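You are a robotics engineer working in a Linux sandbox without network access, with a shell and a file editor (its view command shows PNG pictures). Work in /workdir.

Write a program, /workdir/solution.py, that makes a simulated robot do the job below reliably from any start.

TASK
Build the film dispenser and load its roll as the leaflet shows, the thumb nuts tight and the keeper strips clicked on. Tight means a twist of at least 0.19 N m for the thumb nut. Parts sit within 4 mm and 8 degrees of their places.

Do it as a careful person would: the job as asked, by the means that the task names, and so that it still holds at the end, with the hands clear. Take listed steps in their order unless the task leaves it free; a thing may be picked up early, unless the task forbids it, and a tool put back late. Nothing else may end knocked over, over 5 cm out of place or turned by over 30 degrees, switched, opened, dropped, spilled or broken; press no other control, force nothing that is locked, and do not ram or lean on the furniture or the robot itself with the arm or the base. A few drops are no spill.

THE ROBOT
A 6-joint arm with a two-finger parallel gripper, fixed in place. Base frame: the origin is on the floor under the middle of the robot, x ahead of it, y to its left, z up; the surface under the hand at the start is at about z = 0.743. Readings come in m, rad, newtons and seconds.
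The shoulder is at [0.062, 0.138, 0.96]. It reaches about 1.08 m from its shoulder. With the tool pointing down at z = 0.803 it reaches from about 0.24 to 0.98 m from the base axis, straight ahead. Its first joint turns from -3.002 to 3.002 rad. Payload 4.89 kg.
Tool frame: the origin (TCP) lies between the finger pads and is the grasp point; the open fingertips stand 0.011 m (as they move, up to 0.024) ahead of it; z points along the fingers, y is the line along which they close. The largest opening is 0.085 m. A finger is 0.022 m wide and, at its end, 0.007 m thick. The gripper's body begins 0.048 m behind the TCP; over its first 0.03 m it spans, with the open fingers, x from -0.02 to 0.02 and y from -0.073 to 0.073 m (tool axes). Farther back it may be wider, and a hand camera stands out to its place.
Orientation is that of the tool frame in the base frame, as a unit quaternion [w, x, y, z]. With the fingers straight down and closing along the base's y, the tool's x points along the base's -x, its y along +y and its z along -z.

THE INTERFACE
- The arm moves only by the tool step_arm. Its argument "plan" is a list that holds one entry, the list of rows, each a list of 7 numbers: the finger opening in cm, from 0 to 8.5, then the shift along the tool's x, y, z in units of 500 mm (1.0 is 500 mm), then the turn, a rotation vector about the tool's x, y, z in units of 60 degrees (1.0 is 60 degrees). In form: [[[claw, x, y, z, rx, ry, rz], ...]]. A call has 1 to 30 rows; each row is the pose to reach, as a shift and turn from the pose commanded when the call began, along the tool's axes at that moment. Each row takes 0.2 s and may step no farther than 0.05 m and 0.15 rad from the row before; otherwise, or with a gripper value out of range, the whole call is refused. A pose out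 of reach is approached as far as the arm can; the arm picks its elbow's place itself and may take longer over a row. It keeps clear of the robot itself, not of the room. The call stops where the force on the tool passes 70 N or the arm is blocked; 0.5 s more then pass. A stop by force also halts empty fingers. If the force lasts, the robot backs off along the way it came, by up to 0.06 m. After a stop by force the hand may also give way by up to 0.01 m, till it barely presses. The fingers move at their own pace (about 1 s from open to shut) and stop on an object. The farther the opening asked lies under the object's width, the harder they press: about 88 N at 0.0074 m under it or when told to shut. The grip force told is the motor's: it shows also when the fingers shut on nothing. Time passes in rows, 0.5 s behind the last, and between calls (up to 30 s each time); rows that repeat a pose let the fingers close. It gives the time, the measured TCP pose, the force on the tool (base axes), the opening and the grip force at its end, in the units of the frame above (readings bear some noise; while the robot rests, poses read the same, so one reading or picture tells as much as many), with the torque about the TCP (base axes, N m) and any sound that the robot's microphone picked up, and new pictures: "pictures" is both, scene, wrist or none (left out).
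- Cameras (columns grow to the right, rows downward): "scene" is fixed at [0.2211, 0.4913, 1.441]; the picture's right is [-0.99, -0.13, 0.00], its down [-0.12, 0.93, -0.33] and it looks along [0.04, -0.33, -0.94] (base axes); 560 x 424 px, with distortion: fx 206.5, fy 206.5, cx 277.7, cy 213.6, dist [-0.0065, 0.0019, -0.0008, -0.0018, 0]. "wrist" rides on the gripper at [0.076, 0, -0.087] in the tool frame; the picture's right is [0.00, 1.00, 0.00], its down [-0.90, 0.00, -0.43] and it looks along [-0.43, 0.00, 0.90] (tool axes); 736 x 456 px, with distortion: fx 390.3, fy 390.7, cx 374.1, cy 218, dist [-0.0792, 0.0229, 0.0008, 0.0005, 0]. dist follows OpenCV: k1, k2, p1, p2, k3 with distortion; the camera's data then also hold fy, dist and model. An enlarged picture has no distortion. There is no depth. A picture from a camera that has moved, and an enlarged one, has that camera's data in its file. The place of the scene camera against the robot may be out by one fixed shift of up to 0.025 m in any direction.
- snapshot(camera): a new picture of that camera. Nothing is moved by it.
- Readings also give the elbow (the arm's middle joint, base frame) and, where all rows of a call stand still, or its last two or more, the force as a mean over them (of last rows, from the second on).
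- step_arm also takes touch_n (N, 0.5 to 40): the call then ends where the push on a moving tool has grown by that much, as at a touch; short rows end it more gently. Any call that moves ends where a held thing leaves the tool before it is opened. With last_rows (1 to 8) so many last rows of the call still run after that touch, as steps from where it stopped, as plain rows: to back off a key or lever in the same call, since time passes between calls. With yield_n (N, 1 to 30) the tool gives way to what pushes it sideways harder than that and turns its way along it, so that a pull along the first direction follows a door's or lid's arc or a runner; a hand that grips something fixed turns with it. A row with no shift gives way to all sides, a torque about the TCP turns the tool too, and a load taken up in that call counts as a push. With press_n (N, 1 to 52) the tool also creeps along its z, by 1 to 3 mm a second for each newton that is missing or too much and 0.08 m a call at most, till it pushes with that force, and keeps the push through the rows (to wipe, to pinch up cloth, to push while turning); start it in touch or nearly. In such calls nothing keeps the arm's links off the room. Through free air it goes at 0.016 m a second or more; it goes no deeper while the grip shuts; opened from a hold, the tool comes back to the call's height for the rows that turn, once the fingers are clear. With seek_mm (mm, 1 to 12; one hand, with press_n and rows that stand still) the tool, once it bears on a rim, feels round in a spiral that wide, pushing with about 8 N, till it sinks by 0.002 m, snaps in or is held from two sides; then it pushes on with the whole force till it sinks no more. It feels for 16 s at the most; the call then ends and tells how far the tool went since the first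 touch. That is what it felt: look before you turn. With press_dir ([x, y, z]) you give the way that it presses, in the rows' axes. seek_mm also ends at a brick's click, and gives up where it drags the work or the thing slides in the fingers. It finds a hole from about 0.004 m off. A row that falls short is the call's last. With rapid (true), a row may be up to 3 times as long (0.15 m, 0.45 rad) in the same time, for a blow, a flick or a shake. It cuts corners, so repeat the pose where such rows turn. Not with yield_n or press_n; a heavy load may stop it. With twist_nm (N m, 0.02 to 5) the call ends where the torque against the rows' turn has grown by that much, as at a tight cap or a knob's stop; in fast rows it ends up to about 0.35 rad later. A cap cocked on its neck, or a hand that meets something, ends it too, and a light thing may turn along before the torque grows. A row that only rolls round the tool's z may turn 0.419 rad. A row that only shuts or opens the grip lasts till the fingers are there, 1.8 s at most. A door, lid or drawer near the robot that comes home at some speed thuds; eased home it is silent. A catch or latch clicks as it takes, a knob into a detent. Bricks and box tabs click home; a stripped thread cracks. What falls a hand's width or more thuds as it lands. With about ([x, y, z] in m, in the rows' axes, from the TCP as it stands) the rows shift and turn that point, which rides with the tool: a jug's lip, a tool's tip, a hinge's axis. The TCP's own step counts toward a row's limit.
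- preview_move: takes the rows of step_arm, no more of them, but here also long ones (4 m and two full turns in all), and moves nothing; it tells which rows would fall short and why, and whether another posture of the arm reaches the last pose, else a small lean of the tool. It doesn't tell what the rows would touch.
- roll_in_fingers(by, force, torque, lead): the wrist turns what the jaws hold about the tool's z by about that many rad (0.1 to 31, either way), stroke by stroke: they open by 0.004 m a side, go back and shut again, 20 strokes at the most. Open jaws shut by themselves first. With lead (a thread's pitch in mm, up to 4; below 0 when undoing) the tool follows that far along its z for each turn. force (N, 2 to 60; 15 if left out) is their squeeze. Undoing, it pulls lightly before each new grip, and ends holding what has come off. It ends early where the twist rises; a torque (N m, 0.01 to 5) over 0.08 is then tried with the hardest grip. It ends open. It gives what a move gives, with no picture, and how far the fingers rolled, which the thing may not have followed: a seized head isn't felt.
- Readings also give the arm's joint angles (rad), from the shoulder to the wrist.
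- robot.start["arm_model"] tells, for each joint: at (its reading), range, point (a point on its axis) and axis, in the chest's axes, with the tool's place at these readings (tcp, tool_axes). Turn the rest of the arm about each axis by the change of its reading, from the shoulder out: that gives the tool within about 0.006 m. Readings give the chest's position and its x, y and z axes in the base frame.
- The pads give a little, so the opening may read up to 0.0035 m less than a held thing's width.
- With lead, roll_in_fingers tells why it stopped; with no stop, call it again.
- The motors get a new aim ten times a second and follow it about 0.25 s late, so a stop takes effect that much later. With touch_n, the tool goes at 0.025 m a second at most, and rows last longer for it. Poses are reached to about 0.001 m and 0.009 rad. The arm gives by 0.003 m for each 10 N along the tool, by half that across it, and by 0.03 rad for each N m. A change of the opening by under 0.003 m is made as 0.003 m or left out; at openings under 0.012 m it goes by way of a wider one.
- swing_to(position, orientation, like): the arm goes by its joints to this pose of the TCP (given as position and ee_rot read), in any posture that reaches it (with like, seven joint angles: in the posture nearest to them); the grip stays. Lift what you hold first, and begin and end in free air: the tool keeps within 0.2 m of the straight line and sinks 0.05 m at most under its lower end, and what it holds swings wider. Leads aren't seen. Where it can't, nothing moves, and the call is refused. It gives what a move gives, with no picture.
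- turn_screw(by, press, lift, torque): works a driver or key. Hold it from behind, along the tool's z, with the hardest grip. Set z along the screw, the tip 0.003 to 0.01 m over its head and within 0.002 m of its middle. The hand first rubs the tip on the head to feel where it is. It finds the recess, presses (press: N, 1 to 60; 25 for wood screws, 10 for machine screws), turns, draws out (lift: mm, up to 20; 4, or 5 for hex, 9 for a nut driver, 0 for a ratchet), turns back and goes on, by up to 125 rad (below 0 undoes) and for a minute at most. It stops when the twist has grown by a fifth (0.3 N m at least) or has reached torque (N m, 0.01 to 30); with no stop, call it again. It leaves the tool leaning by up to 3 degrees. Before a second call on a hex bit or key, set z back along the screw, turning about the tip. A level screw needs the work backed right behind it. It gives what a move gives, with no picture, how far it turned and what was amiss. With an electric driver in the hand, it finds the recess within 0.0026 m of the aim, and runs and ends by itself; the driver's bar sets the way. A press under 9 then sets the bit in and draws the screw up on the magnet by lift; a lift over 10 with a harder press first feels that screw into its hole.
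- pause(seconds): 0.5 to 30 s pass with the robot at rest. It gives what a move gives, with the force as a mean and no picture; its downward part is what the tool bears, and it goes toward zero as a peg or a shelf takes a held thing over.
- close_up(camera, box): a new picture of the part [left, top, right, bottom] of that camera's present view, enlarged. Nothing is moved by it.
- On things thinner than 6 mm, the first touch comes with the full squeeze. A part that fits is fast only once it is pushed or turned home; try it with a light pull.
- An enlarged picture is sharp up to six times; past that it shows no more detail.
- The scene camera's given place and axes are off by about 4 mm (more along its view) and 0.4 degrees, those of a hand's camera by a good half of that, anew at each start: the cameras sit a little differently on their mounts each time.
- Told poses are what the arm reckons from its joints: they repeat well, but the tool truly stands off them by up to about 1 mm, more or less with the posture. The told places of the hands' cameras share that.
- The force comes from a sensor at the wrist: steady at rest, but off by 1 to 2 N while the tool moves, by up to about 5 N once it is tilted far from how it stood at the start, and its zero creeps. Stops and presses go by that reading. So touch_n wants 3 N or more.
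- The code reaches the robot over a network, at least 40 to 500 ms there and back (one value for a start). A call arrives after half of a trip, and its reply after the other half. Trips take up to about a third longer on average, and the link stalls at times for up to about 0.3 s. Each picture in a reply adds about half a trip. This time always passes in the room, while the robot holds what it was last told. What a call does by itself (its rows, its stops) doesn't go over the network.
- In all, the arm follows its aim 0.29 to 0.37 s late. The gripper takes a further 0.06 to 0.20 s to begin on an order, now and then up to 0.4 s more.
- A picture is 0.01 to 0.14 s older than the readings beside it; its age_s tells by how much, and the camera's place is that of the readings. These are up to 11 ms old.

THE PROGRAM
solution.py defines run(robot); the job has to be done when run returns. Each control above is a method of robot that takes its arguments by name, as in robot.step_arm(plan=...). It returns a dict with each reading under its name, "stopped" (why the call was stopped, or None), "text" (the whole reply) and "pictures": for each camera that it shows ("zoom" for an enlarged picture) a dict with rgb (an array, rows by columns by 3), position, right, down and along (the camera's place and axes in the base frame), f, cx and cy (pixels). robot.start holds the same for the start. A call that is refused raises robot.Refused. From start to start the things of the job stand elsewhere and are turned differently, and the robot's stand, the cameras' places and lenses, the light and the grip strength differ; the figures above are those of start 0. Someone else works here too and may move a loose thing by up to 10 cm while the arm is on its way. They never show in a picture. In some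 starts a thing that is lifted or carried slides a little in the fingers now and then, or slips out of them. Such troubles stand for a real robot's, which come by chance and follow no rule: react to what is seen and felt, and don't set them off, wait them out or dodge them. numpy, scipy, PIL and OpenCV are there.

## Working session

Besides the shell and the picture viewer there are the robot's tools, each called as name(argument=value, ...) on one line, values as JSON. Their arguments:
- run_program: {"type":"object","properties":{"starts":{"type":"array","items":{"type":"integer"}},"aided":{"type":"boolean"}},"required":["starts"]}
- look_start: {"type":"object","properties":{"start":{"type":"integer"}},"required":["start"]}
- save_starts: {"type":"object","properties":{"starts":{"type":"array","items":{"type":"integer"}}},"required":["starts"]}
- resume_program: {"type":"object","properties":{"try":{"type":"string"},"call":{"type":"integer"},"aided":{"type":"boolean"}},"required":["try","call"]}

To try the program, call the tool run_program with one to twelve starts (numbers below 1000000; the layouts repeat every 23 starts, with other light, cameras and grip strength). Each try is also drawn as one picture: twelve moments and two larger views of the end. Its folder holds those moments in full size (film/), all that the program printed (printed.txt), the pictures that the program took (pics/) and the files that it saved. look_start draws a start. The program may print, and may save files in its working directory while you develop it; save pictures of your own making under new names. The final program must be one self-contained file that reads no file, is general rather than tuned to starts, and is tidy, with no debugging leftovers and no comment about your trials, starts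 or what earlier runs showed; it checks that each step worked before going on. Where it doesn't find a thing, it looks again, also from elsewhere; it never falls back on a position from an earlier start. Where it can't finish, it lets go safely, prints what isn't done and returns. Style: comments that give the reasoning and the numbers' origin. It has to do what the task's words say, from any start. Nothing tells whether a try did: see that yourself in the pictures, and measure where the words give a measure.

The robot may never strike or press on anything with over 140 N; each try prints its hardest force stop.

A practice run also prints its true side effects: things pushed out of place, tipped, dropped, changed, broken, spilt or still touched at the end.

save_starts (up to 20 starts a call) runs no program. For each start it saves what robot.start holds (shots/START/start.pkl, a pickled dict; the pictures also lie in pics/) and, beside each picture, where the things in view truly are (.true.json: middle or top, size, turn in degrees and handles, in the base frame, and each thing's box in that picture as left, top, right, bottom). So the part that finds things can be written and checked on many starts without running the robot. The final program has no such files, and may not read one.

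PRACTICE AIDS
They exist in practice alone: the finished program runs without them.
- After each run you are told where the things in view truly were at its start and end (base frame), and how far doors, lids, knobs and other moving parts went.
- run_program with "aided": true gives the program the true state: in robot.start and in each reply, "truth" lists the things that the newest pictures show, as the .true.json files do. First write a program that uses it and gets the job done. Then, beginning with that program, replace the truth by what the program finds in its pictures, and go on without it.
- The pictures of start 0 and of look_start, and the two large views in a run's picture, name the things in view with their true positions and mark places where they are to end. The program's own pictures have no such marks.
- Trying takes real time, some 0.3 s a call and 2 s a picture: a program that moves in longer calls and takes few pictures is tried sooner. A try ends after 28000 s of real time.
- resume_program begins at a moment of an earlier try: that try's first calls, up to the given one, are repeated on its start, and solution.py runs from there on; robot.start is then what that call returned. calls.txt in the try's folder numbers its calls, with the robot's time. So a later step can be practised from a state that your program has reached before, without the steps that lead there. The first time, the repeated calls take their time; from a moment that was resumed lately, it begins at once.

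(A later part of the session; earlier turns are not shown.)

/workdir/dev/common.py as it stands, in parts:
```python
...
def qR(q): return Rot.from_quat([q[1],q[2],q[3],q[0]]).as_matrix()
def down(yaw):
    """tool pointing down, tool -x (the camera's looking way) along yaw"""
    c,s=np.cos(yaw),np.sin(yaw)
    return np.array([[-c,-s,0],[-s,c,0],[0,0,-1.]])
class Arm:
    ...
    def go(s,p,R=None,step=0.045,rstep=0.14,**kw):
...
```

run_program(starts=[0,6], aided=true)

```text
start 0: the program ran to its end; ended at 106 s after 77 calls; force stops 0; side effects: none; picture: runs/010_start0/film.png
truly, at the start (base frame, m): dispenser base middle [0.573, 0.339, 0.758], turned -47.0 degrees; side cheek middle [0.459, 0.551, 0.764], turned -130.0 degrees; side cheek middle [0.445, 0.708, 0.764], turned -57.0 degrees; cradle roller middle [0.792, 0.083, 0.764], turned -45.0 degrees; guide bar middle [0.717, 0.007, 0.759], turned -45.0 degrees; cradle roller middle [0.835, 0.127, 0.764], turned -45.0 degrees; guide bar middle [0.752, 0.043, 0.759], turned -45.0 degrees; narrow film roll middle [0.793, 0.375, 0.764], turned -48.0 degrees; dish post middle [0.388, 0.749, 0.761], turned 160.0 degrees; cup dish middle [0.319, 0.371, 0.754], turned -36.0 degrees; thumb nut middle [0.28, 0.695, 0.751], turned -57.0 degrees; thumb nut middle [0.284, 0.456, 0.751], turned 172.0 degrees; thumb nut middle [0.573, 0.597, 0.751], turned 11.0 degrees; thumb nut middle [0.217, 0.521, 0.751], turned 29.0 degrees; keeper strip middle [0.314, 0.571, 0.749], turned 132.0 degrees; keeper strip middle [0.538, 0.147, 0.749], turned 35.0 degrees
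truly, at the end (base frame, m): dispenser base middle [0.577, 0.342, 0.758], turned -47.0 degrees; side cheek middle [0.459, 0.551, 0.764], turned -130.0 degrees; side cheek middle [0.445, 0.708, 0.764], turned -57.0 degrees; cradle roller middle [0.792, 0.083, 0.764], turned -45.0 degrees; cradle roller middle [0.835, 0.127, 0.764], turned -45.0 degrees; narrow film roll middle [0.793, 0.375, 0.764], turned -48.0 degrees; dish post middle [0.388, 0.749, 0.761], turned 160.0 degrees; cup dish middle [0.319, 0.371, 0.754], turned -36.0 degrees; thumb nut middle [0.28, 0.695, 0.751], turned -57.0 degrees; thumb nut middle [0.284, 0.456, 0.751], turned 172.0 degrees; thumb nut middle [0.573, 0.597, 0.751], turned 11.0 degrees; thumb nut middle [0.217, 0.521, 0.751], turned 29.0 degrees; keeper strip middle [0.314, 0.571, 0.749], turned 132.0 degrees; keeper strip middle [0.538, 0.147, 0.749], turned 35.0 degrees; roller rest middle [0.807, 0.099, 0.75], turned -45.0 degrees
.3 -0.3  0.4] [ 0.0011  0.0026 -0.0012] [-0.4, 0.2, 0.0] 68.0
[0.0006, 0, 0] [-0.6 -0.3  0.4] [ 0.0011  0.0026 -0.0012] [-0.3, 0.2, 0.2] 69.1
[0.001, 0, 0] [ 0.2 -0.3  0.4] [ 0.0011  0.0026 -0.0012] [-0.3, 0.4, 0.2] 70.3
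[0.001, 0.0003, 0] [ 0.2 -0.6  0.4] [ 0.0011  0.0026 -0.0012] [-0.4, 0.3, 0.0] 71.4
[0.001, 0.0006, 0] [ 0.2 -0.9  0.4] [ 0.0011  0.0026 -0.0012] [-0.5, 0.4, 0.2] 72.5
[0, 0, 0] [ 0.1 -0.5  0.2] [ 0.0011  0.0026 -0.0012] [-0.1, 0.6, -0.2] 73.6
[0, 0, -0.0003] [ 0.1 -0.3 -0.4] [ 0.0011  0.0026 -0.0012] [-0.1, 0.5, -0.1] 74.8
[0, 0, -0.01] [ 0.1 -0.5 -0.3] [ 0.0011  0.0026 -0.0012] [0.0, 0.2, 0.1] 76.0
[0, 0, 0] [ 0.2 -0.2 -0.4] [0.0011 0.0026 0.0006] [0.0, 0.2, -0.3] 77.1
STOP stopped in row 19: the force on the tool changed by as much as was asked; the commanded pose now lies on the row's line, as far along as the tool got
clock: 81.7
position: [0.5731, 0.3382, 0.7773]
ee_rot: [-0.001, -0.366, 0.93, -0.001]
force: [-0.5, -0.2, 0.8]
moment: [0.01, -0.02, 0.0]
width: 0.0
gripper_force: 63.6
joint angles: [0.365, 0.597, 0.0, 1.815, 2.409, 1.573, -0.386]
elbow: [0.2811, 0.092, 1.3119]
joints allow a turn about the tool's z of: [3.316, -2.618]
chest position: [-0.0001, 0.0001, 0.96]
chest axes: [[1.0, 0.0, 0.0], [0.0, 1.0, 0.0], [0.0, 0.0, 1.0]]
stopped in row 19: the force on the tool changed by as much as was asked; the commanded pose now lies on the row's line, as far along as the tool got stopped in row 19: the force on the tool changed by as much as was asked; the commanded pose now lies on the row's line, as far along as the tool got
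clock: 83.1
position: [0.5731, 0.3382, 0.7773]
ee_rot: [-0.001, -0.366, 0.93, -0.001]
force: [-0.3, -0.1, 0.3]
mean force: [-0.17, -0.1, 0.41]
moment: [0.01, -0.05, 0.0]
width: 0.0
gripper_force: 64.1
joint angles: [0.365, 0.597, 0.0, 1.815, 2.41, 1.574, -0.386]
elbow: [0.2811, 0.092, 1.3119]
chest position: [-0.0001, 0.0001, 0.96]
chest axes: [[1.0, 0.0, 0.0], [0.0, 1.0, 0.0], [0.0, 0.0, 1.0]]
[0.5732, 0.3382, 0.7773] [-0.2, -0.2, 0.2]
[0.5731, 0.3382, 0.7773] [-0.7, -0.3, 2.8]
[0.5731, 0.3382, 0.7773] [-0.7, -0.5, 2.8]
[0.5731, 0.3382, 0.7773] [-1.2, -0.7, 5.4]
[-0.3  0.  -0.2]
[0.4839, 0.2559, 0.7699] [0.0, 0.0, 0.7]
[0.4856, 0.2581, 0.7701] [0.2, -0.1, 0.1]
[0.4864, 0.2592, 0.7699] [0.3, 0.0, 0.0]
[0.4884, 0.2606, 0.7698] [0.4, -0.1, 0.1]
[0.489, 0.2614, 0.7694] [-2.2, -2.3, 1.5]
[0.4896, 0.262, 0.7695] [-6.8, -6.6, 1.8]
[0.491, 0.2629, 0.7695] [-7.1, -5.5, 1.7]
[0.4925, 0.2646, 0.7695] [-6.5, -6.3, 1.9]

start 6: the program ran to its end; ended at 101 s after 77 calls; force stops 0; side effects: none; picture: runs/010_start6/film.png
truly, at the start (base frame, m): dispenser base middle [0.585, 0.418, 0.75], turned -45.0 degrees; side cheek middle [0.285, 0.558, 0.757], turned 127.0 degrees; side cheek middle [0.514, 0.757, 0.757], turned -65.0 degrees; cradle roller middle [0.817, 0.17, 0.755], turned -27.0 degrees; guide bar middle [0.764, 0.048, 0.74], turned 158.0 degrees; cradle roller middle [0.843, 0.22, 0.755], turned -27.0 degrees; guide bar middle [0.793, 0.123, 0.749], turned -27.0 degrees; narrow film roll middle [1.009, 0.361, 0.757], turned -8.0 degrees; dish post middle [0.447, 0.581, 0.753], turned -170.0 degrees; cup dish middle [0.292, 0.75, 0.746], turned 74.0 degrees; thumb nut middle [0.574, 0.657, 0.742], turned -105.0 degrees; thumb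 nut middle [0.236, 0.633, 0.742], turned 176.0 degrees; thumb nut middle [0.621, 0.608, 0.742], turned -171.0 degrees; thumb nut middle [0.136, 0.672, 0.742], turned -152.0 degrees; keeper strip middle [0.358, 0.39, 0.74], turned 53.0 degrees; keeper strip middle [0.486, 0.276, 0.74], turned -117.0 degrees
truly, at the end (base frame, m): dispenser base middle [0.586, 0.419, 0.75], turned -45.0 degrees; side cheek middle [0.285, 0.558, 0.757], turned 127.0 degrees; side cheek middle [0.514, 0.757, 0.757], turned -65.0 degrees; cradle roller middle [0.817, 0.17, 0.755], turned -27.0 degrees; guide bar middle [0.764, 0.048, 0.74], turned 158.0 degrees; cradle roller middle [0.843, 0.22, 0.755], turned -27.0 degrees; guide bar middle [0.793, 0.123, 0.749], turned -27.0 degrees; narrow film roll middle [1.009, 0.361, 0.757], turned -8.0 degrees; dish post middle [0.447, 0.581, 0.753], turned -170.0 degrees; cup dish middle [0.292, 0.75, 0.746], turned 74.0 degrees; thumb nut middle [0.574, 0.657, 0.742], turned -105.0 degrees; thumb nut middle [0.236, 0.633, 0.742], turned 176.0 degrees; thumb nut middle [0.621, 0.608, 0.742], turned -171.0 degrees; thumb nut middle [0.136, 0.672, 0.742], turned -152.0 degrees; keeper strip middle [0.358, 0.39, 0.74], turned 53.0 degrees; keeper strip middle [0.486, 0.276, 0.74], turned -117.0 degrees
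0.4 -0.5] [-0.0045  0.0003 -0.0005] [-0.1, 0.1, 0.2] 64.5
[0.0006, 0, 0] [-0.4 -0.4 -0.5] [-0.0045  0.0003 -0.0005] [0.0, 0.0, 0.3] 65.6
[0.001, 0, 0] [ 0.4 -0.8 -0.6] [-0.0045  0.0003 -0.0005] [0.0, 0.4, 0.4] 66.7
[0.001, 0.0003, 0] [ 0.3 -1.1 -0.6] [-0.0045  0.0003 -0.0005] [-0.1, 0.2, 0.4] 67.8
[0.001, 0.0006, 0] [ 0.3 -0.1 -0.3] [-0.0045  0.0003 -0.0005] [0.2, 0.1, 0.2] 68.9
[0, 0, 0] [ 0.1 -0.5 -0.6] [-0.0045  0.0003 -0.0005] [0.0, 0.1, 0.4] 70.0
[0, 0, -0.0003] [ 0.1 -0.5 -0.3] [-0.0045  0.0003 -0.0005] [-0.1, 0.2, 0.5] 71.1
[0, 0, -0.01] [ 0.1 -0.6  0.1] [-0.0045  0.0003 -0.0005] [0.3, -0.2, 0.4] 72.2
[0, 0, 0] [ 0.  -0.4 -0.8] [-0.0045  0.0003 -0.0005] [0.3, -0.2, -0.5] 73.3
STOP stopped in row 19: the force on the tool changed by as much as was asked; the commanded pose now lies on the row's line, as far along as the tool got
clock: 78.0
position: [0.5855, 0.4179, 0.7684]
ee_rot: [-0.001, -0.383, 0.924, 0.002]
force: [-0.3, 0.3, 0.4]
moment: [-0.04, -0.02, 0.02]
width: 0.0
gripper_force: 72.3
joint angles: [0.469, 0.707, 0.0, 1.632, 2.339, 1.567, -0.316]
elbow: [0.3028, 0.131, 1.283]
joints allow a turn about the tool's z of: [3.316, -2.618]
chest position: [-0.0, -0.0001, 0.9598]
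chest axes: [[1.0, 0.0, 0.0], [0.0, 1.0, 0.0], [0.0, 0.0, 1.0]]
stopped in row 19: the force on the tool changed by as much as was asked; the commanded pose now lies on the row's line, as far along as the tool got stopped in row 19: the force on the tool changed by as much as was asked; the commanded pose now lies on the row's line, as far along as the tool got
clock: 79.2
position: [0.5855, 0.4179, 0.7685]
ee_rot: [-0.001, -0.383, 0.924, 0.002]
force: [-0.2, 0.2, 0.2]
mean force: [-0.34, 0.25, 0.34]
moment: [-0.03, 0.01, 0.01]
width: 0.0
gripper_force: 72.0
joint angles: [0.469, 0.707, 0.0, 1.634, 2.339, 1.567, -0.316]
elbow: [0.3028, 0.131, 1.283]
chest position: [-0.0, -0.0001, 0.9598]
chest axes: [[1.0, 0.0, 0.0], [0.0, 1.0, 0.0], [0.0, 0.0, 1.0]]
[0.5855, 0.4179, 0.7684] [-0.4, 0.1, 0.3]
[0.5855, 0.4179, 0.7684] [-0.5, 0.3, 3.1]
[0.5855, 0.4179, 0.7684] [-0.3, 0.3, 3.1]
[0.5855, 0.4179, 0.7684] [-1.2, -0.4, 5.0]
[-0.4 -0.3 -0.4]
[0.4876, 0.3214, 0.7603] [-0.1, 0.2, 0.5]
[0.4895, 0.3232, 0.7604] [-0.3, 0.0, 0.2]
[0.4915, 0.3242, 0.7605] [-0.4, 0.1, -0.2]
[0.4928, 0.3261, 0.7605] [-0.4, -0.3, 0.0]
[0.493, 0.3265, 0.7605] [-2.7, -1.2, 0.9]
[0.4931, 0.3265, 0.7602] [-6.2, -7.6, 2.5]
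[0.4932, 0.3265, 0.7603] [-10.0, -9.9, 3.7]
[0.4947, 0.328, 0.7607] [-10.7, -10.8, 4.0]
```

```bash
cd /workdir; head -21 runs/010_start0/printed.txt; cat dev/common.py > solution.py; cat >> solution.py <<'EOF'
def run(robot):
    a=Arm(robot)
    R=down(0.7); p0=np.array([0.62,0.4,0.85])
    a.go(p0,R,claw=0)
    out=open('log.txt','w')
    for ax in range(3):
        for i in list(range(0,16))+list(range(14,-1,-2)):
            d=np.eye(3)[ax]*0.0002*i
            r=a.go(p0+d); print(np.round(d*1000,1),np.round((np.array(r['position'])-p0)*1000,1),r['ee_rot'],r['joint angles'],file=out)
    for ax in range(3):
        for i in list(range(0,10)):
            d=np.eye(3)[ax]*0.002*i
            r=a.go(p0,R@Rot.from_rotvec(d).as_matrix()); print(np.round(d*1000,1),np.round((np.array(r['position'])-p0)*1000,1),np.round(Rot.from_matrix(R.T@qR(r['ee_rot'])).as_rotvec()*1000,1),r['joint angles'],file=out)
EOF
```

```text
0 [-0.0005 -0.0003  0.    ] [0.     0.     0.0006] [0.349, 0.307, 0.0, 1.744, 2.051, 1.571, -0.401]
1 [-0.0008 -0.0002  0.0002] [ 0.0016 -0.0047  0.0023] [0.436, 0.67, 0.0, 1.119, 1.426, 1.686, -0.291]
2 [ 0.0001 -0.0001  0.0005] [0.0003 0.0012 0.    ] [0.182, 0.117, 0.0, 2.311, 2.801, 1.342, -0.525]
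3 [ 0.0004 -0.0004  0.0002] [-0.001  -0.0018 -0.0005] [0.305, 0.335, 0.0, 1.628, 1.96, 1.571, -1.841]
4 [-0.0001 -0.0003  0.0001] [0.0037 0.0024 0.0025] [0.358, 0.403, 0.0, 1.607, 2.012, 1.567, -3.009]
5 [ 0.0001 -0.0007 -0.0001] [ 0.0025 -0.0051  0.0015] [0.417, 0.307, 0.0, 1.669, 1.976, 1.574, 1.065]
6 [-0.0001 -0.0003 -0.0003] [-0.0008 -0.0056 -0.0029] [0.394, 0.398, 0.0, 1.614, 2.011, 1.574, 2.262]
7 [-0.0003 -0.0004  0.0001] [-0.0032 -0.0016  0.0046] [0.19, 0.37, 0.0, 1.463, 1.644, 1.278, 0.986]
8 [ 0.0003 -0.0004 -0.0004] [-0.0028 -0.0018  0.0021] [0.557, 0.298, 0.0, 1.63, 1.995, 1.913, -1.775]
9 [ 0.0001 -0.0004  0.0001] [ 0.0023  0.0052 -0.0012] [0.377, 0.511, 0.0, 1.705, 2.213, 1.574, -0.374]
[0, 0, 0] [ 0.  -0.3  0.5] [ 0.0011  0.0026 -0.0012] [-0.4, 0.2, 0.0] 65.7
[0, 0, 0] [ 0.  -0.3  0.4] [ 0.0011  0.0026 -0.0012] [-0.3, 0.3, 0.0] 66.8
[0.0003, 0, 0] [-0.3 -0.3  0.4] [ 0.0011  0.0026 -0.0012] [-0.4, 0.2, 0.0] 68.0
[0.0006, 0, 0] [-0.6 -0.3  0.4] [ 0.0011  0.0026 -0.0012] [-0.3, 0.2, 0.2] 69.1
[0.001, 0, 0] [ 0.2 -0.3  0.4] [ 0.0011  0.0026 -0.0012] [-0.3, 0.4, 0.2] 70.3
[0.001, 0.0003, 0] [ 0.2 -0.6  0.4] [ 0.0011  0.0026 -0.0012] [-0.4, 0.3, 0.0] 71.4
[0.001, 0.0006, 0] [ 0.2 -0.9  0.4] [ 0.0011  0.0026 -0.0012] [-0.5, 0.4, 0.2] 72.5
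[0, 0, 0] [ 0.1 -0.5  0.2] [ 0.0011  0.0026 -0.0012] [-0.1, 0.6, -0.2] 73.6
[0, 0, -0.0003] [ 0.1 -0.3 -0.4] [ 0.0011  0.0026 -0.0012] [-0.1, 0.5, -0.1] 74.8
[0, 0, -0.01] [ 0.1 -0.5 -0.3] [ 0.0011  0.0026 -0.0012] [0.0, 0.2, 0.1] 76.0
[0, 0, 0] [ 0.2 -0.2 -0.4] [0.0011 0.0026 0.0006] [0.0, 0.2, -0.3] 77.1
```

run_program(starts=[0], aided=true)

```text
start 0: the program ran to its end; ended at 119 s after 103 calls; force stops 0; side effects: none; picture: runs/011_start0/film.png
truly, at the start (base frame, m): dispenser base middle [0.573, 0.339, 0.758], turned -47.0 degrees; side cheek middle [0.459, 0.551, 0.764], turned -130.0 degrees; side cheek middle [0.445, 0.708, 0.764], turned -57.0 degrees; cradle roller middle [0.792, 0.083, 0.764], turned -45.0 degrees; guide bar middle [0.717, 0.007, 0.759], turned -45.0 degrees; cradle roller middle [0.835, 0.127, 0.764], turned -45.0 degrees; guide bar middle [0.752, 0.043, 0.759], turned -45.0 degrees; narrow film roll middle [0.793, 0.375, 0.764], turned -48.0 degrees; dish post middle [0.388, 0.749, 0.761], turned 160.0 degrees; cup dish middle [0.319, 0.371, 0.754], turned -36.0 degrees; thumb nut middle [0.28, 0.695, 0.751], turned -57.0 degrees; thumb nut middle [0.284, 0.456, 0.751], turned 172.0 degrees; thumb nut middle [0.573, 0.597, 0.751], turned 11.0 degrees; thumb nut middle [0.217, 0.521, 0.751], turned 29.0 degrees; keeper strip middle [0.314, 0.571, 0.749], turned 132.0 degrees; keeper strip middle [0.538, 0.147, 0.749], turned 35.0 degrees
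truly, at the end (base frame, m): dispenser base middle [0.573, 0.339, 0.758], turned -47.0 degrees; side cheek middle [0.459, 0.551, 0.764], turned -130.0 degrees; side cheek middle [0.445, 0.708, 0.764], turned -57.0 degrees; cradle roller middle [0.792, 0.083, 0.764], turned -45.0 degrees; guide bar middle [0.717, 0.007, 0.759], turned -45.0 degrees; guide bar middle [0.752, 0.043, 0.759], turned -45.0 degrees; narrow film roll middle [0.793, 0.375, 0.764], turned -48.0 degrees; dish post middle [0.388, 0.749, 0.761], turned 160.0 degrees; cup dish middle [0.319, 0.371, 0.754], turned -36.0 degrees; thumb nut middle [0.28, 0.695, 0.751], turned -57.0 degrees; thumb nut middle [0.284, 0.456, 0.751], turned 172.0 degrees; thumb nut middle [0.573, 0.597, 0.751], turned 11.0 degrees; thumb nut middle [0.217, 0.521, 0.751], turned 29.0 degrees; keeper strip middle [0.314, 0.571, 0.749], turned 132.0 degrees; keeper strip middle [0.538, 0.147, 0.749], turned 35.0 degrees; leaflet middle [0.758, 0.626, 0.872], turned -49.0 degrees
```

```bash
cd /workdir; cat runs/011_start0/log.txt
```

```text
[0. 0. 0.] [-0.3 -0.2 -0.2] [0.002, -0.343, 0.939, 0.0] [0.424, 0.618, 0.0, 1.534, 2.154, 1.573, -0.276]
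[0.2 0.  0. ] [-0.3 -0.2 -0.2] [0.002, -0.343, 0.939, 0.0] [0.424, 0.618, 0.0, 1.534, 2.154, 1.573, -0.276]
[0.4 0.  0. ] [ 0.9  0.  -0.3] [0.002, -0.343, 0.939, 0.0] [0.424, 0.62, 0.0, 1.531, 2.154, 1.573, -0.276]
[0.6 0.  0. ] [ 0.9  0.  -0.1] [0.002, -0.343, 0.939, 0.0] [0.424, 0.62, 0.0, 1.531, 2.154, 1.573, -0.276]
[0.8 0.  0. ] [ 0.9  0.  -0.2] [0.002, -0.343, 0.939, 0.0] [0.424, 0.62, 0.0, 1.531, 2.154, 1.573, -0.276]
[1. 0. 0.] [ 0.9  0.  -0.2] [0.002, -0.343, 0.939, 0.0] [0.424, 0.62, 0.0, 1.531, 2.154, 1.573, -0.276]
[1.2 0.  0. ] [ 0.9  0.  -0.2] [0.002, -0.343, 0.939, 0.0] [0.424, 0.62, 0.0, 1.531, 2.154, 1.573, -0.276]
[1.4 0.  0. ] [1.9 0.3 0. ] [0.002, -0.343, 0.939, 0.0] [0.424, 0.621, 0.0, 1.527, 2.152, 1.573, -0.276]
[1.6 0.  0. ] [1.9 0.3 0.1] [0.002, -0.343, 0.939, 0.0] [0.424, 0.621, 0.0, 1.527, 2.152, 1.573, -0.276]
[1.8 0.  0. ] [1.9 0.3 0. ] [0.002, -0.343, 0.939, 0.0] [0.424, 0.621, 0.0, 1.527, 2.152, 1.573, -0.276]
[2. 0. 0.] [1.9 0.3 0. ] [0.002, -0.343, 0.939, 0.0] [0.424, 0.621, 0.0, 1.527, 2.152, 1.573, -0.276]
[2.2 0.  0. ] [3.1 0.2 0. ] [0.002, -0.343, 0.939, 0.0] [0.424, 0.623, 0.0, 1.524, 2.15, 1.573, -0.278]
[2.4 0.  0. ] [3.  0.2 0. ] [0.002, -0.343, 0.939, 0.0] [0.424, 0.623, 0.0, 1.524, 2.15, 1.573, -0.278]
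[2.6 0.  0. ] [3.  0.2 0. ] [0.002, -0.343, 0.939, 0.0] [0.424, 0.623, 0.0, 1.524, 2.15, 1.573, -0.278]
[2.8 0.  0. ] [3.  0.2 0. ] [0.002, -0.343, 0.939, 0.0] [0.424, 0.623, 0.0, 1.524, 2.15, 1.573, -0.278]
[3. 0. 0.] [3.  0.2 0. ] [0.002, -0.343, 0.939, 0.0] [0.424, 0.623, 0.0, 1.524, 2.15, 1.573, -0.278]
[2.8 0.  0. ] [3.  0.2 0. ] [0.002, -0.343, 0.939, 0.0] [0.424, 0.623, 0.0, 1.524, 2.15, 1.573, -0.278]
[2.4 0.  0. ] [3.  0.2 0. ] [0.002, -0.343, 0.939, 0.0] [0.424, 0.623, 0.0, 1.524, 2.15, 1.573, -0.278]
[2. 0. 0.] [3.  0.2 0. ] [0.002, -0.343, 0.939, 0.0] [0.424, 0.623, 0.0, 1.524, 2.15, 1.573, -0.278]
[1.6 0.  0. ] [1.9 0.1 0.2] [0.002, -0.343, 0.939, 0.0] [0.424, 0.621, 0.0, 1.527, 2.152, 1.573, -0.276]
[1.2 0.  0. ] [1.9 0.1 0.1] [0.002, -0.343, 0.939, 0.0] [0.424, 0.621, 0.0, 1.527, 2.152, 1.573, -0.276]
[0.8 0.  0. ] [0.6 0.9 0. ] [0.002, -0.343, 0.939, 0.0] [0.426, 0.62, 0.0, 1.529, 2.152, 1.573, -0.274]
[0.4 0.  0. ] [0.6 0.8 0. ] [0.002, -0.343, 0.939, 0.0] [0.426, 0.62, 0.0, 1.529, 2.152, 1.573, -0.274]
[0. 0. 0.] [0.6 0.8 0. ] [0.002, -0.343, 0.939, 0.0] [0.426, 0.62, 0.0, 1.529, 2.152, 1.573, -0.274]
[0. 0. 0.] [0.6 0.8 0. ] [0.002, -0.343, 0.939, 0.0] [0.426, 0.62, 0.0, 1.529, 2.152, 1.573, -0.274]
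[0.  0.2 0. ] [0.6 0.9 0. ] [0.002, -0.343, 0.939, 0.0] [0.426, 0.62, 0.0, 1.529, 2.152, 1.573, -0.274]
[0.  0.4 0. ] [0.6 0.9 0. ] [0.002, -0.343, 0.939, 0.0] [0.426, 0.62, 0.0, 1.529, 2.152, 1.573, -0.274]
[0.  0.6 0. ] [-0.6  1.8 -0.1] [0.002, -0.343, 0.939, 0.0] [0.428, 0.62, 0.0, 1.531, 2.154, 1.573, -0.272]
[0.  0.8 0. ] [-0.6  1.8 -0.1] [0.002, -0.343, 0.939, 0.0] [0.428, 0.62, 0.0, 1.531, 2.154, 1.573, -0.272]
[0. 1. 0.] [-0.6  1.8 -0.1] [0.002, -0.343, 0.939, 0.0] [0.428, 0.62, 0.0, 1.531, 2.154, 1.573, -0.272]
[0.  1.2 0. ] [-0.6  1.8 -0.1] [0.002, -0.343, 0.939, 0.0] [0.428, 0.62, 0.0, 1.531, 2.154, 1.573, -0.272]
[0.  1.4 0. ] [-0.6  1.8 -0.1] [0.002, -0.343, 0.939, 0.0] [0.428, 0.62, 0.0, 1.531, 2.154, 1.573, -0.272]
[0.  1.6 0. ] [-0.6  2.8  0. ] [0.002, -0.343, 0.939, 0.0] [0.429, 0.62, 0.0, 1.529, 2.152, 1.573, -0.272]
[0.  1.8 0. ] [-0.5  2.8  0. ] [0.002, -0.343, 0.939, 0.0] [0.429, 0.62, 0.0, 1.529, 2.152, 1.573, -0.272]
[0. 2. 0.] [-0.5  2.8  0. ] [0.002, -0.343, 0.939, 0.0] [0.429, 0.62, 0.0, 1.529, 2.152, 1.573, -0.272]
[0.  2.2 0. ] [-0.5  2.8  0. ] [0.002, -0.343, 0.939, 0.0] [0.429, 0.62, 0.0, 1.529, 2.152, 1.573, -0.272]
[0.  2.4 0. ] [-0.5  2.8  0. ] [0.002, -0.343, 0.939, 0.0] [0.429, 0.62, 0.0, 1.529, 2.152, 1.573, -0.272]
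[0.  2.6 0. ] [-0.6  3.8  0. ] [0.002, -0.343, 0.939, 0.0] [0.431, 0.621, 0.0, 1.527, 2.152, 1.573, -0.271]
[0.  2.8 0. ] [-0.6  3.8  0. ] [0.002, -0.343, 0.939, 0.0] [0.429, 0.621, 0.0, 1.527, 2.152, 1.573, -0.271]
[0. 3. 0.] [-0.6  3.8  0. ] [0.002, -0.343, 0.939, 0.0] [0.429, 0.621, 0.0, 1.527, 2.152, 1.573, -0.271]
[0.  2.8 0. ] [-0.6  3.8  0. ] [0.002, -0.343, 0.939, 0.0] [0.429, 0.621, 0.0, 1.527, 2.152, 1.573, -0.271]
[0.  2.4 0. ] [-0.6  3.8  0. ] [0.002, -0.343, 0.939, 0.0] [0.429, 0.621, 0.0, 1.527, 2.152, 1.573, -0.271]
[0. 2. 0.] [-0.5  2.7  0. ] [0.002, -0.343, 0.939, 0.0] [0.429, 0.62, 0.0, 1.529, 2.152, 1.573, -0.272]
[0.  1.6 0. ] [-0.5  2.8 -0.1] [0.002, -0.343, 0.939, 0.0] [0.429, 0.62, 0.0, 1.529, 2.152, 1.573, -0.272]
[0.  1.2 0. ] [-0.4  1.7  0.1] [0.002, -0.343, 0.939, 0.0] [0.428, 0.62, 0.0, 1.531, 2.154, 1.573, -0.272]
[0.  0.8 0. ] [-0.4  1.7  0.1] [0.002, -0.343, 0.939, 0.0] [0.428, 0.62, 0.0, 1.531, 2.154, 1.573, -0.272]
[0.  0.4 0. ] [-0.4  1.7  0.1] [0.002, -0.343, 0.939, 0.0] [0.428, 0.62, 0.0, 1.531, 2.154, 1.573, -0.272]
[0. 0. 0.] [-1.3  0.6  0.3] [0.002, -0.343, 0.939, 0.0] [0.426, 0.616, 0.0, 1.534, 2.155, 1.573, -0.274]
[0. 0. 0.] [-1.3  0.6  0.1] [0.002, -0.343, 0.939, 0.0] [0.426, 0.616, 0.0, 1.534, 2.155, 1.573, -0.274]
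[0.  0.  0.2] [-1.3  0.6  0.1] [0.002, -0.343, 0.939, 0.0] [0.426, 0.616, 0.0, 1.534, 2.155, 1.573, -0.274]
[0.  0.  0.4] [-1.3  0.6  0.1] [0.002, -0.343, 0.939, 0.0] [0.426, 0.616, 0.0, 1.534, 2.155, 1.573, -0.274]
[0.  0.  0.6] [-1.3  0.6  0.1] [0.002, -0.343, 0.939, 0.0] [0.426, 0.616, 0.0, 1.534, 2.155, 1.573, -0.274]
[0.  0.  0.8] [-1.4  0.6  1.3] [0.002, -0.343, 0.939, 0.0] [0.426, 0.614, 0.0, 1.534, 2.154, 1.573, -0.274]
[0. 0. 1.] [-1.4  0.6  1.2] [0.002, -0.343, 0.939, 0.0] [0.426, 0.616, 0.0, 1.534, 2.154, 1.573, -0.274]
[0.  0.  1.2] [-1.4  0.6  1.2] [0.002, -0.343, 0.939, 0.0] [0.426, 0.616, 0.0, 1.534, 2.154, 1.573, -0.274]
[0.  0.  1.4] [-1.4  0.6  1.2] [0.002, -0.343, 0.939, 0.0] [0.426, 0.616, 0.0, 1.534, 2.154, 1.573, -0.274]
[0.  0.  1.6] [-1.4  0.6  1.2] [0.002, -0.343, 0.939, 0.0] [0.426, 0.616, 0.0, 1.534, 2.154, 1.573, -0.274]
[0.  0.  1.8] [-1.   0.6  2.2] [0.002, -0.343, 0.939, 0.0] [0.426, 0.614, 0.0, 1.532, 2.15, 1.573, -0.274]
[0. 0. 2.] [-1.   0.6  2.1] [0.002, -0.343, 0.939, 0.0] [0.426, 0.614, 0.0, 1.532, 2.15, 1.573, -0.274]
[0.  0.  2.2] [-1.   0.6  2.1] [0.002, -0.343, 0.939, 0.0] [0.426, 0.614, 0.0, 1.532, 2.15, 1.573, -0.274]
[0.  0.  2.4] [-1.   0.6  2.1] [0.002, -0.343, 0.939, 0.0] [0.426, 0.614, 0.0, 1.532, 2.15, 1.573, -0.274]
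[0.  0.  2.6] [-1.   0.6  2.1] [0.002, -0.343, 0.939, 0.0] [0.426, 0.614, 0.0, 1.532, 2.15, 1.573, -0.274]
[0.  0.  2.8] [-1.1  0.6  3.3] [0.002, -0.343, 0.939, 0.0] [0.426, 0.613, 0.0, 1.532, 2.149, 1.573, -0.274]
[0. 0. 3.] [-1.1  0.6  3.3] [0.002, -0.343, 0.939, 0.0] [0.426, 0.613, 0.0, 1.532, 2.149, 1.573, -0.274]
[0.  0.  2.8] [-1.1  0.6  3.3] [0.002, -0.343, 0.939, 0.0] [0.426, 0.613, 0.0, 1.532, 2.149, 1.573, -0.274]
[0.  0.  2.4] [-1.1  0.6  3.3] [0.002, -0.343, 0.939, 0.0] [0.426, 0.613, 0.0, 1.532, 2.149, 1.573, -0.274]
[0. 0. 2.] [-1.1  0.6  1.9] [0.002, -0.343, 0.939, 0.0] [0.426, 0.614, 0.0, 1.532, 2.15, 1.573, -0.274]
[0.  0.  1.6] [-1.1  0.6  2. ] [0.002, -0.343, 0.939, 0.0] [0.426, 0.614, 0.0, 1.532, 2.15, 1.573, -0.274]
[0.  0.  1.2] [-1.2  0.5  1.1] [0.002, -0.343, 0.939, 0.0] [0.426, 0.616, 0.0, 1.534, 2.154, 1.573, -0.274]
[0.  0.  0.8] [-1.2  0.5  1.2] [0.002, -0.343, 0.939, 0.0] [0.426, 0.614, 0.0, 1.534, 2.154, 1.573, -0.274]
[0.  0.  0.4] [-1.2  0.5  1.2] [0.002, -0.343, 0.939, 0.0] [0.426, 0.614, 0.0, 1.534, 2.154, 1.573, -0.274]
[0. 0. 0.] [-1.3  0.4  0. ] [0.002, -0.343, 0.939, 0.0] [0.426, 0.616, 0.0, 1.534, 2.155, 1.573, -0.274]
[0. 0. 0.] [-1.3  0.4  0. ] [ 1.4 -3.8 -0.4] [0.426, 0.616, 0.0, 1.534, 2.155, 1.573, -0.274]
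[2. 0. 0.] [-1.3  0.4  0. ] [ 1.4 -3.8 -0.4] [0.426, 0.616, 0.0, 1.534, 2.155, 1.573, -0.274]
[4. 0. 0.] [-1.3  0.4  0. ] [ 1.4 -3.8 -0.4] [0.426, 0.616, 0.0, 1.534, 2.155, 1.573, -0.274]
[6. 0. 0.] [-1.3  0.4  0. ] [ 1.4 -3.8 -0.4] [0.426, 0.616, 0.0, 1.534, 2.155, 1.573, -0.274]
[8. 0. 0.] [-1.3  0.4 -0.1] [10.1  1.6 -0.4] [0.429, 0.618, 0.0, 1.531, 2.15, 1.581, -0.271]
[10.  0.  0.] [-1.3  0.5  0. ] [ 8.2  0.9 -0.4] [0.429, 0.618, 0.0, 1.531, 2.15, 1.58, -0.271]
[12.  0.  0.] [-1.3  0.5  0. ] [ 8.2  0.9 -0.4] [0.429, 0.618, 0.0, 1.531, 2.15, 1.58, -0.271]
[14.  0.  0.] [-1.3  0.5  0. ] [ 8.2  0.9 -0.4] [0.429, 0.618, 0.0, 1.531, 2.15, 1.58, -0.271]
[16.  0.  0.] [-1.3  0.5  0. ] [ 8.2  0.9 -0.4] [0.429, 0.618, 0.0, 1.531, 2.15, 1.58, -0.271]
[18.  0.  0.] [-0.6  1.2  0.2] [19.7 -1.3 -2.3] [0.433, 0.62, 0.0, 1.531, 2.157, 1.59, -0.267]
[0. 0. 0.] [-0.4  0.9  0.1] [-0.5 -4.4 -0.4] [0.426, 0.618, 0.0, 1.531, 2.152, 1.569, -0.276]
[0. 2. 0.] [-0.4  0.9  0.1] [-0.5 -4.4 -0.4] [0.426, 0.618, 0.0, 1.531, 2.152, 1.569, -0.276]
[0. 4. 0.] [-0.4  0.9  0.1] [-0.5 -4.4 -0.4] [0.426, 0.618, 0.0, 1.531, 2.152, 1.569, -0.276]
[0. 6. 0.] [-0.7  0.8  0. ] [-5.8  4.3 -0.4] [0.424, 0.621, 0.0, 1.525, 2.14, 1.567, -0.276]
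[0. 8. 0.] [-0.6  0.9  0.1] [ 1.   8.9 -0.4] [0.428, 0.623, 0.0, 1.52, 2.135, 1.576, -0.272]
[ 0. 10.  0.] [-0.7  0.9  0.1] [ 1.   8.9 -0.4] [0.428, 0.623, 0.0, 1.52, 2.135, 1.576, -0.272]
[ 0. 12.  0.] [-0.7  0.9  0.1] [ 1.   8.9 -0.4] [0.428, 0.623, 0.0, 1.52, 2.135, 1.576, -0.272]
[ 0. 14.  0.] [-0.7  0.9  0.1] [ 1.   8.9 -0.4] [0.428, 0.623, 0.0, 1.52, 2.135, 1.576, -0.272]
[ 0. 16.  0.] [-0.4  1.   0.1] [-1.7 16.4 -0.4] [0.426, 0.625, 0.0, 1.513, 2.122, 1.573, -0.274]
[ 0. 18.  0.] [-0.6  0.9  0.1] [-1.7 16.4 -0.4] [0.426, 0.625, 0.0, 1.513, 2.122, 1.573, -0.274]
[0. 0. 0.] [-0.8  0.8  0.3] [-0.5 -4.4 -0.4] [0.426, 0.618, 0.0, 1.532, 2.154, 1.569, -0.276]
[0. 0. 2.] [-0.8  0.8  0.1] [-0.5 -4.4 -0.4] [0.426, 0.618, 0.0, 1.532, 2.152, 1.569, -0.276]
[0. 0. 4.] [-0.8  0.8  0.1] [-0.5 -4.4 -0.4] [0.426, 0.618, 0.0, 1.532, 2.152, 1.569, -0.276]
[0. 0. 6.] [-0.8  0.8  0.1] [-0.5 -4.4  8.4] [0.426, 0.618, 0.0, 1.532, 2.152, 1.569, -0.267]
[0. 0. 8.] [-0.8  0.8  0.1] [-0.5 -4.4  8.4] [0.426, 0.618, 0.0, 1.532, 2.152, 1.569, -0.267]
[ 0.  0. 10.] [-0.7  0.8  0.1] [-0.5 -4.4  8.4] [0.426, 0.618, 0.0, 1.532, 2.152, 1.569, -0.267]
[ 0.  0. 12.] [-0.8  0.8  0.1] [-0.5 -4.4  8.4] [0.426, 0.618, 0.0, 1.532, 2.152, 1.569, -0.267]
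[ 0.  0. 14.] [-0.8  0.8  0.1] [-0.5 -4.4  8.4] [0.426, 0.618, 0.0, 1.532, 2.152, 1.569, -0.267]
[ 0.  0. 16.] [-0.8  0.8  0.1] [-0.5 -4.4 16.6] [0.426, 0.618, 0.0, 1.532, 2.152, 1.569, -0.257]
[ 0.  0. 18.] [-0.8  0.8  0.2] [-0.5 -4.4 16.6] [0.426, 0.618, 0.0, 1.532, 2.152, 1.569, -0.258]
```

```bash
cd /workdir; cat dev/common.py > solution.py; cat >> solution.py <<'EOF'
def run(robot):
    a=Arm(robot)
    R=down(0.7); p0=np.array([0.62,0.4,0.87])
    a.go(p0,R,claw=0)
    rng=np.random.default_rng(0); L=[]
    def rec(r): L.append([*(a.p-p0)*1000,*(np.array(r['position'])-p0)*1000,*Rot.from_matrix(R.T@qR(r['ee_rot'])).as_rotvec()*1000])
    t=time.time()
    for i in range(80): rec(a.go(p0+rng.uniform(-.006,.006,3)))
    for i in range(40): rec(a.go(a.p))
    for i in range(40): rec(a.go(p0+[0,0,0.01*(i%2)]))
    for i in range(60): rec(a.go(p0+[0.0001*i,0,0]))
    print(time.time()-t)
    np.save('L.npy',L)
EOF
```

```text
(no output)
```

run_program(starts=[1])

```text
start 1: the program ran to its end; ended at 205 s after 221 calls; force stops 0; side effects: none; picture: runs/012_start1/film.png
truly, at the start (base frame, m): dispenser base middle [0.599, 0.331, 0.748], turned -48.0 degrees; side cheek middle [0.472, 0.55, 0.755], turned 124.0 degrees; side cheek middle [0.429, 0.728, 0.755], turned -137.0 degrees; cradle roller middle [0.795, 0.115, 0.754], turned -45.0 degrees; guide bar middle [0.646, 0.031, 0.739], turned 126.0 degrees; cradle roller middle [0.884, 0.105, 0.753], turned -43.0 degrees; guide bar middle [0.776, 0.043, 0.749], turned -63.0 degrees; narrow film roll middle [0.936, 0.269, 0.758], turned 28.0 degrees; cup dish middle [0.294, 0.535, 0.744], turned 40.0 degrees; thumb nut middle [0.303, 0.423, 0.741], turned 65.0 degrees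; thumb nut middle [0.385, 0.595, 0.741], turned 141.0 degrees; thumb nut middle [0.36, 0.65, 0.741], turned -81.0 degrees; thumb nut middle [0.424, 0.438, 0.741], turned 121.0 degrees; keeper strip middle [0.367, 0.292, 0.739], turned 43.0 degrees; keeper strip middle [0.511, 0.169, 0.739], turned -130.0 degrees
truly, at the end (base frame, m): dispenser base middle [0.599, 0.331, 0.748], turned -48.0 degrees; side cheek middle [0.472, 0.55, 0.755], turned 124.0 degrees; side cheek middle [0.429, 0.728, 0.755], turned -137.0 degrees; cradle roller middle [0.795, 0.115, 0.754], turned -45.0 degrees; guide bar middle [0.646, 0.031, 0.739], turned 126.0 degrees; cradle roller middle [0.884, 0.105, 0.753], turned -43.0 degrees; guide bar middle [0.776, 0.043, 0.749], turned -63.0 degrees; narrow film roll middle [0.936, 0.269, 0.758], turned 28.0 degrees; cup dish middle [0.294, 0.535, 0.744], turned 40.0 degrees; thumb nut middle [0.303, 0.423, 0.741], turned 65.0 degrees; thumb nut middle [0.424, 0.438, 0.741], turned 121.0 degrees; keeper strip middle [0.367, 0.292, 0.739], turned 43.0 degrees; keeper strip middle [0.511, 0.169, 0.739], turned -130.0 degrees; leaflet middle [0.75, 0.552, 0.867], turned -43.0 degrees; roller rest middle [0.809, 0.129, 0.739], turned -45.0 degrees
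98.44588661193848
```

```bash
cd /workdir; python3 - <<'EOF'
import numpy as np,cv2,glob
L=np.load(sorted(glob.glob('runs/*/L.npy'))[-1])
im=np.full((900,1400,3),255,np.uint8)
for ax in range(3):
    e=L[:,3+ax]-L[:,ax]
    y0=150+ax*300
    for k in(-1,0,1): cv2.line(im,(0,y0+k*80),(1400,y0+k*80),(200,200,200))
    for i,v in enumerate(e): cv2.circle(im,(i*4+5,int(y0-v*80)),2,(0,0,255),-1)
    for i in range(80): cv2.circle(im,(int(1150+L[i,ax]*40),int(y0-e[i]*80)),2,(255,0,0),-1)
    st=np.linspace(0.6,1.5,900); c=[abs(np.exp(2j*np.pi*L[:80,3+ax]/s).mean()) for s in st]; print(st[np.argmax(c)],max(c))
cv2.imwrite('pics/m.png',im)
print(np.unique(L[:,6:].round(1),axis=0))
EOF
```

```text
1.4389321468298109 0.28289239422931606
0.7401557285873193 0.1887687867154478
0.9974416017797553 0.24006314510441354
[[-4.4  0.5  5.9]
 [-3.8 -1.4  4. ]
 [-3.8 -1.4  5.9]
 [-1.9 -0.7  5.9]
 [-1.2 -2.6  5.9]]
```

View /workdir/pics/m.png

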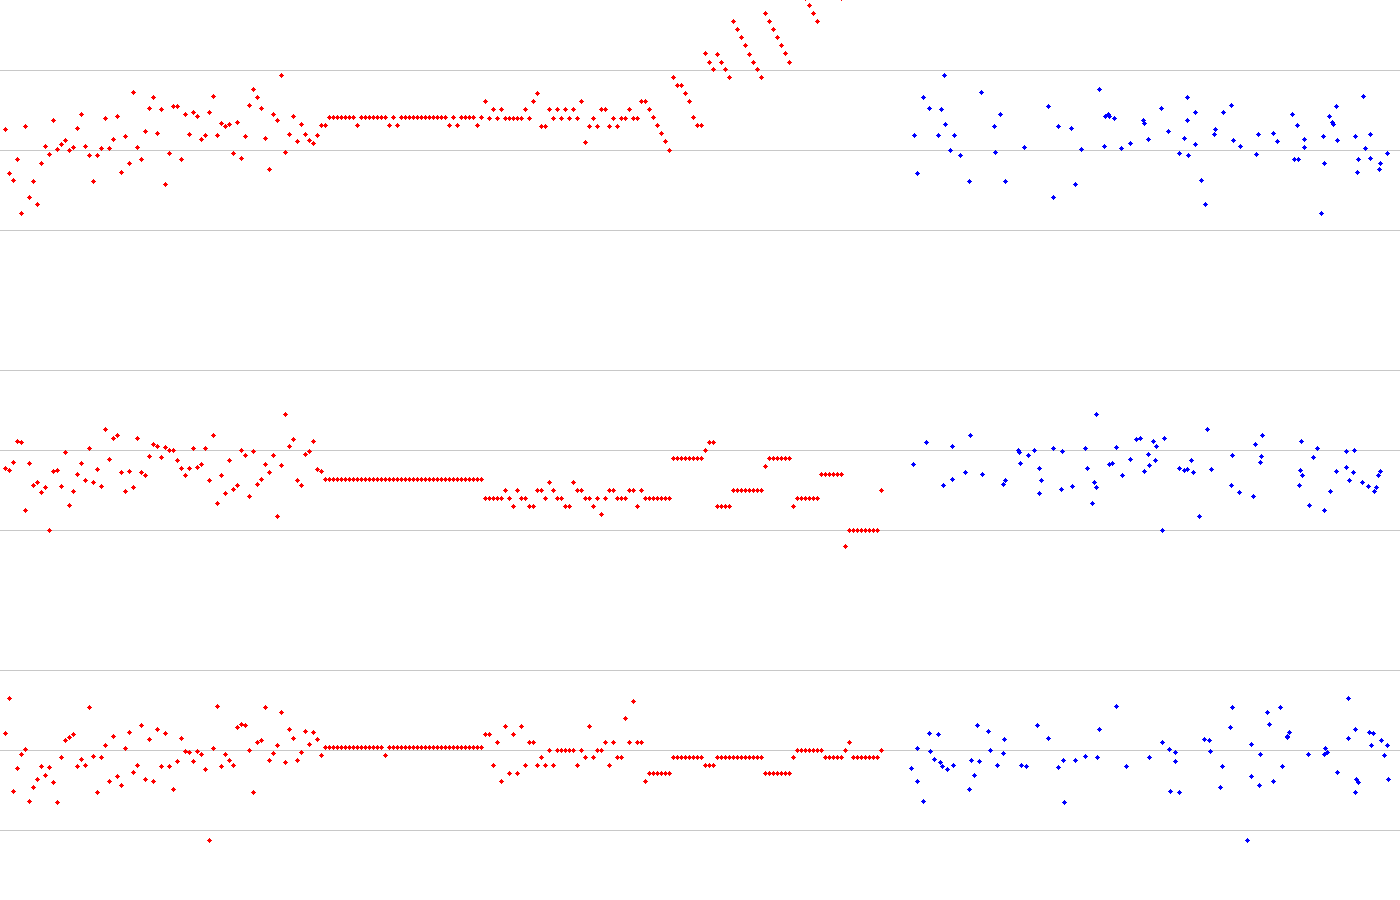

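```bash
cd /workdir; python3 - <<'EOF'
import numpy as np,cv2,glob,sys
sys.path.insert(0,'dev')
from common import *
np.set_printoptions(suppress=True,precision=2,linewidth=200)
L=np.load(sorted(glob.glob('runs/*/L.npy'))[-1])
R=down(0.7)
d=np.diff(np.vstack([[0,0,0],L[:,:3]]),axis=0)
c=np.cumsum((d@R).round(1)@R.T,0)
e=L[:,3:6]-c
u=d[:80]/np.linalg.norm(d[:80],axis=1)[:,None]
e0=e[:80]-e[:80].mean(0)
print(e[:80].mean(0),e0.std(0),'along',(e0*u).sum(1).mean(),(e0*u).sum(1).std())
print(e[160:].T)
dm=np.diff(L[:80,3:6],axis=0)
for ang in np.arange(0,1.57,0.1):
  M=Rot.from_rotvec([0,0,ang]).as_matrix(); x=dm@M
  st=np.linspace(0.6,1.5,900); o=[]
  for ax in range(3):
    cc=[np.cos(2*np.pi*x[:,ax]/s).mean() for s in st]; o+=[st[np.argmax(cc)],max(cc)]
  print(round(ang,1),np.array(o))
EOF
```

```text
[-0.19 -0.43 -0.09] [0.27 0.25 0.29] along -0.04329710304464803 0.2812641109768952
[[ 0.15  0.01 -0.13 -0.27 -0.41 -0.55 -0.69  0.17  0.03 -0.01 -0.16 -0.3  -0.54 -0.68 -0.72  0.14 -0.   -0.14  0.02 -0.12 -0.26 -0.41  0.25  0.11 -0.03 -0.17 -0.31 -0.45 -0.59 -0.73  0.03 -0.11
  -0.26 -0.4  -0.54 -0.68 -0.82  0.34  0.1  -0.04 -0.18 -0.32 -0.46 -0.61  0.25  0.01 -0.13 -0.27 -0.41 -0.55 -0.49  0.47  0.23  0.19  0.04 -0.2  -0.24 -0.38 -0.52  0.24]
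 [-0.85 -0.83 -0.82 -0.81 -0.8  -0.79 -0.77 -0.26 -0.25 -0.24 -0.23 -0.21 -0.2  -0.19 -0.18 -0.06  0.05  0.06 -0.73 -0.72 -0.7  -0.69 -0.48 -0.47 -0.46 -0.44 -0.43 -0.42 -0.41 -0.4  -0.08  0.03
   0.04  0.05  0.06  0.08  0.09 -0.5  -0.39 -0.38 -0.36 -0.35 -0.34 -0.33 -0.01 -0.    0.01  0.02  0.03  0.05 -0.84 -0.63 -0.62 -0.61 -0.59 -0.58 -0.57 -0.56 -0.55 -0.03]
 [-0.5  -0.4  -0.4  -0.4  -0.4  -0.4  -0.4  -0.2  -0.2  -0.2  -0.2  -0.2  -0.2  -0.2  -0.2  -0.3  -0.3  -0.3  -0.2  -0.2  -0.2  -0.2  -0.2  -0.2  -0.2  -0.2  -0.2  -0.2  -0.2  -0.2  -0.4  -0.4
  -0.4  -0.4  -0.4  -0.4  -0.4  -0.2  -0.1  -0.1  -0.1  -0.1  -0.1  -0.1  -0.1  -0.2  -0.2  -0.2  -0.2  -0.2  -0.1  -0.   -0.2  -0.2  -0.2  -0.2  -0.2  -0.2  -0.2  -0.1 ]]
0.0 [1.11 0.09 0.6  0.13 1.06 0.26]
0.1 [0.88 0.15 0.66 0.14 1.06 0.26]
0.2 [0.69 0.16 1.33 0.12 1.06 0.26]
0.3 [1.06 0.32 0.77 0.3  1.06 0.26]
0.4 [0.96 0.15 0.65 0.22 1.06 0.26]
0.5 [0.67 0.19 0.81 0.17 1.06 0.26]
0.6 [0.74 0.23 0.67 0.18 1.06 0.26]
0.7 [0.99 0.17 0.81 0.22 1.06 0.26]
0.8 [0.61 0.17 0.86 0.2  1.06 0.26]
0.9 [1.18 0.15 0.74 0.16 1.06 0.26]
1.0 [0.92 0.16 1.31 0.19 1.06 0.26]
1.1 [0.71 0.21 1.32 0.16 1.06 0.26]
1.2 [0.63 0.24 1.26 0.13 1.06 0.26]
1.3 [1.09 0.19 0.62 0.31 1.06 0.26]
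1.4 [0.63 0.09 0.63 0.19 1.06 0.26]
1.5 [0.97 0.26 0.95 0.08 1.06 0.26]
```

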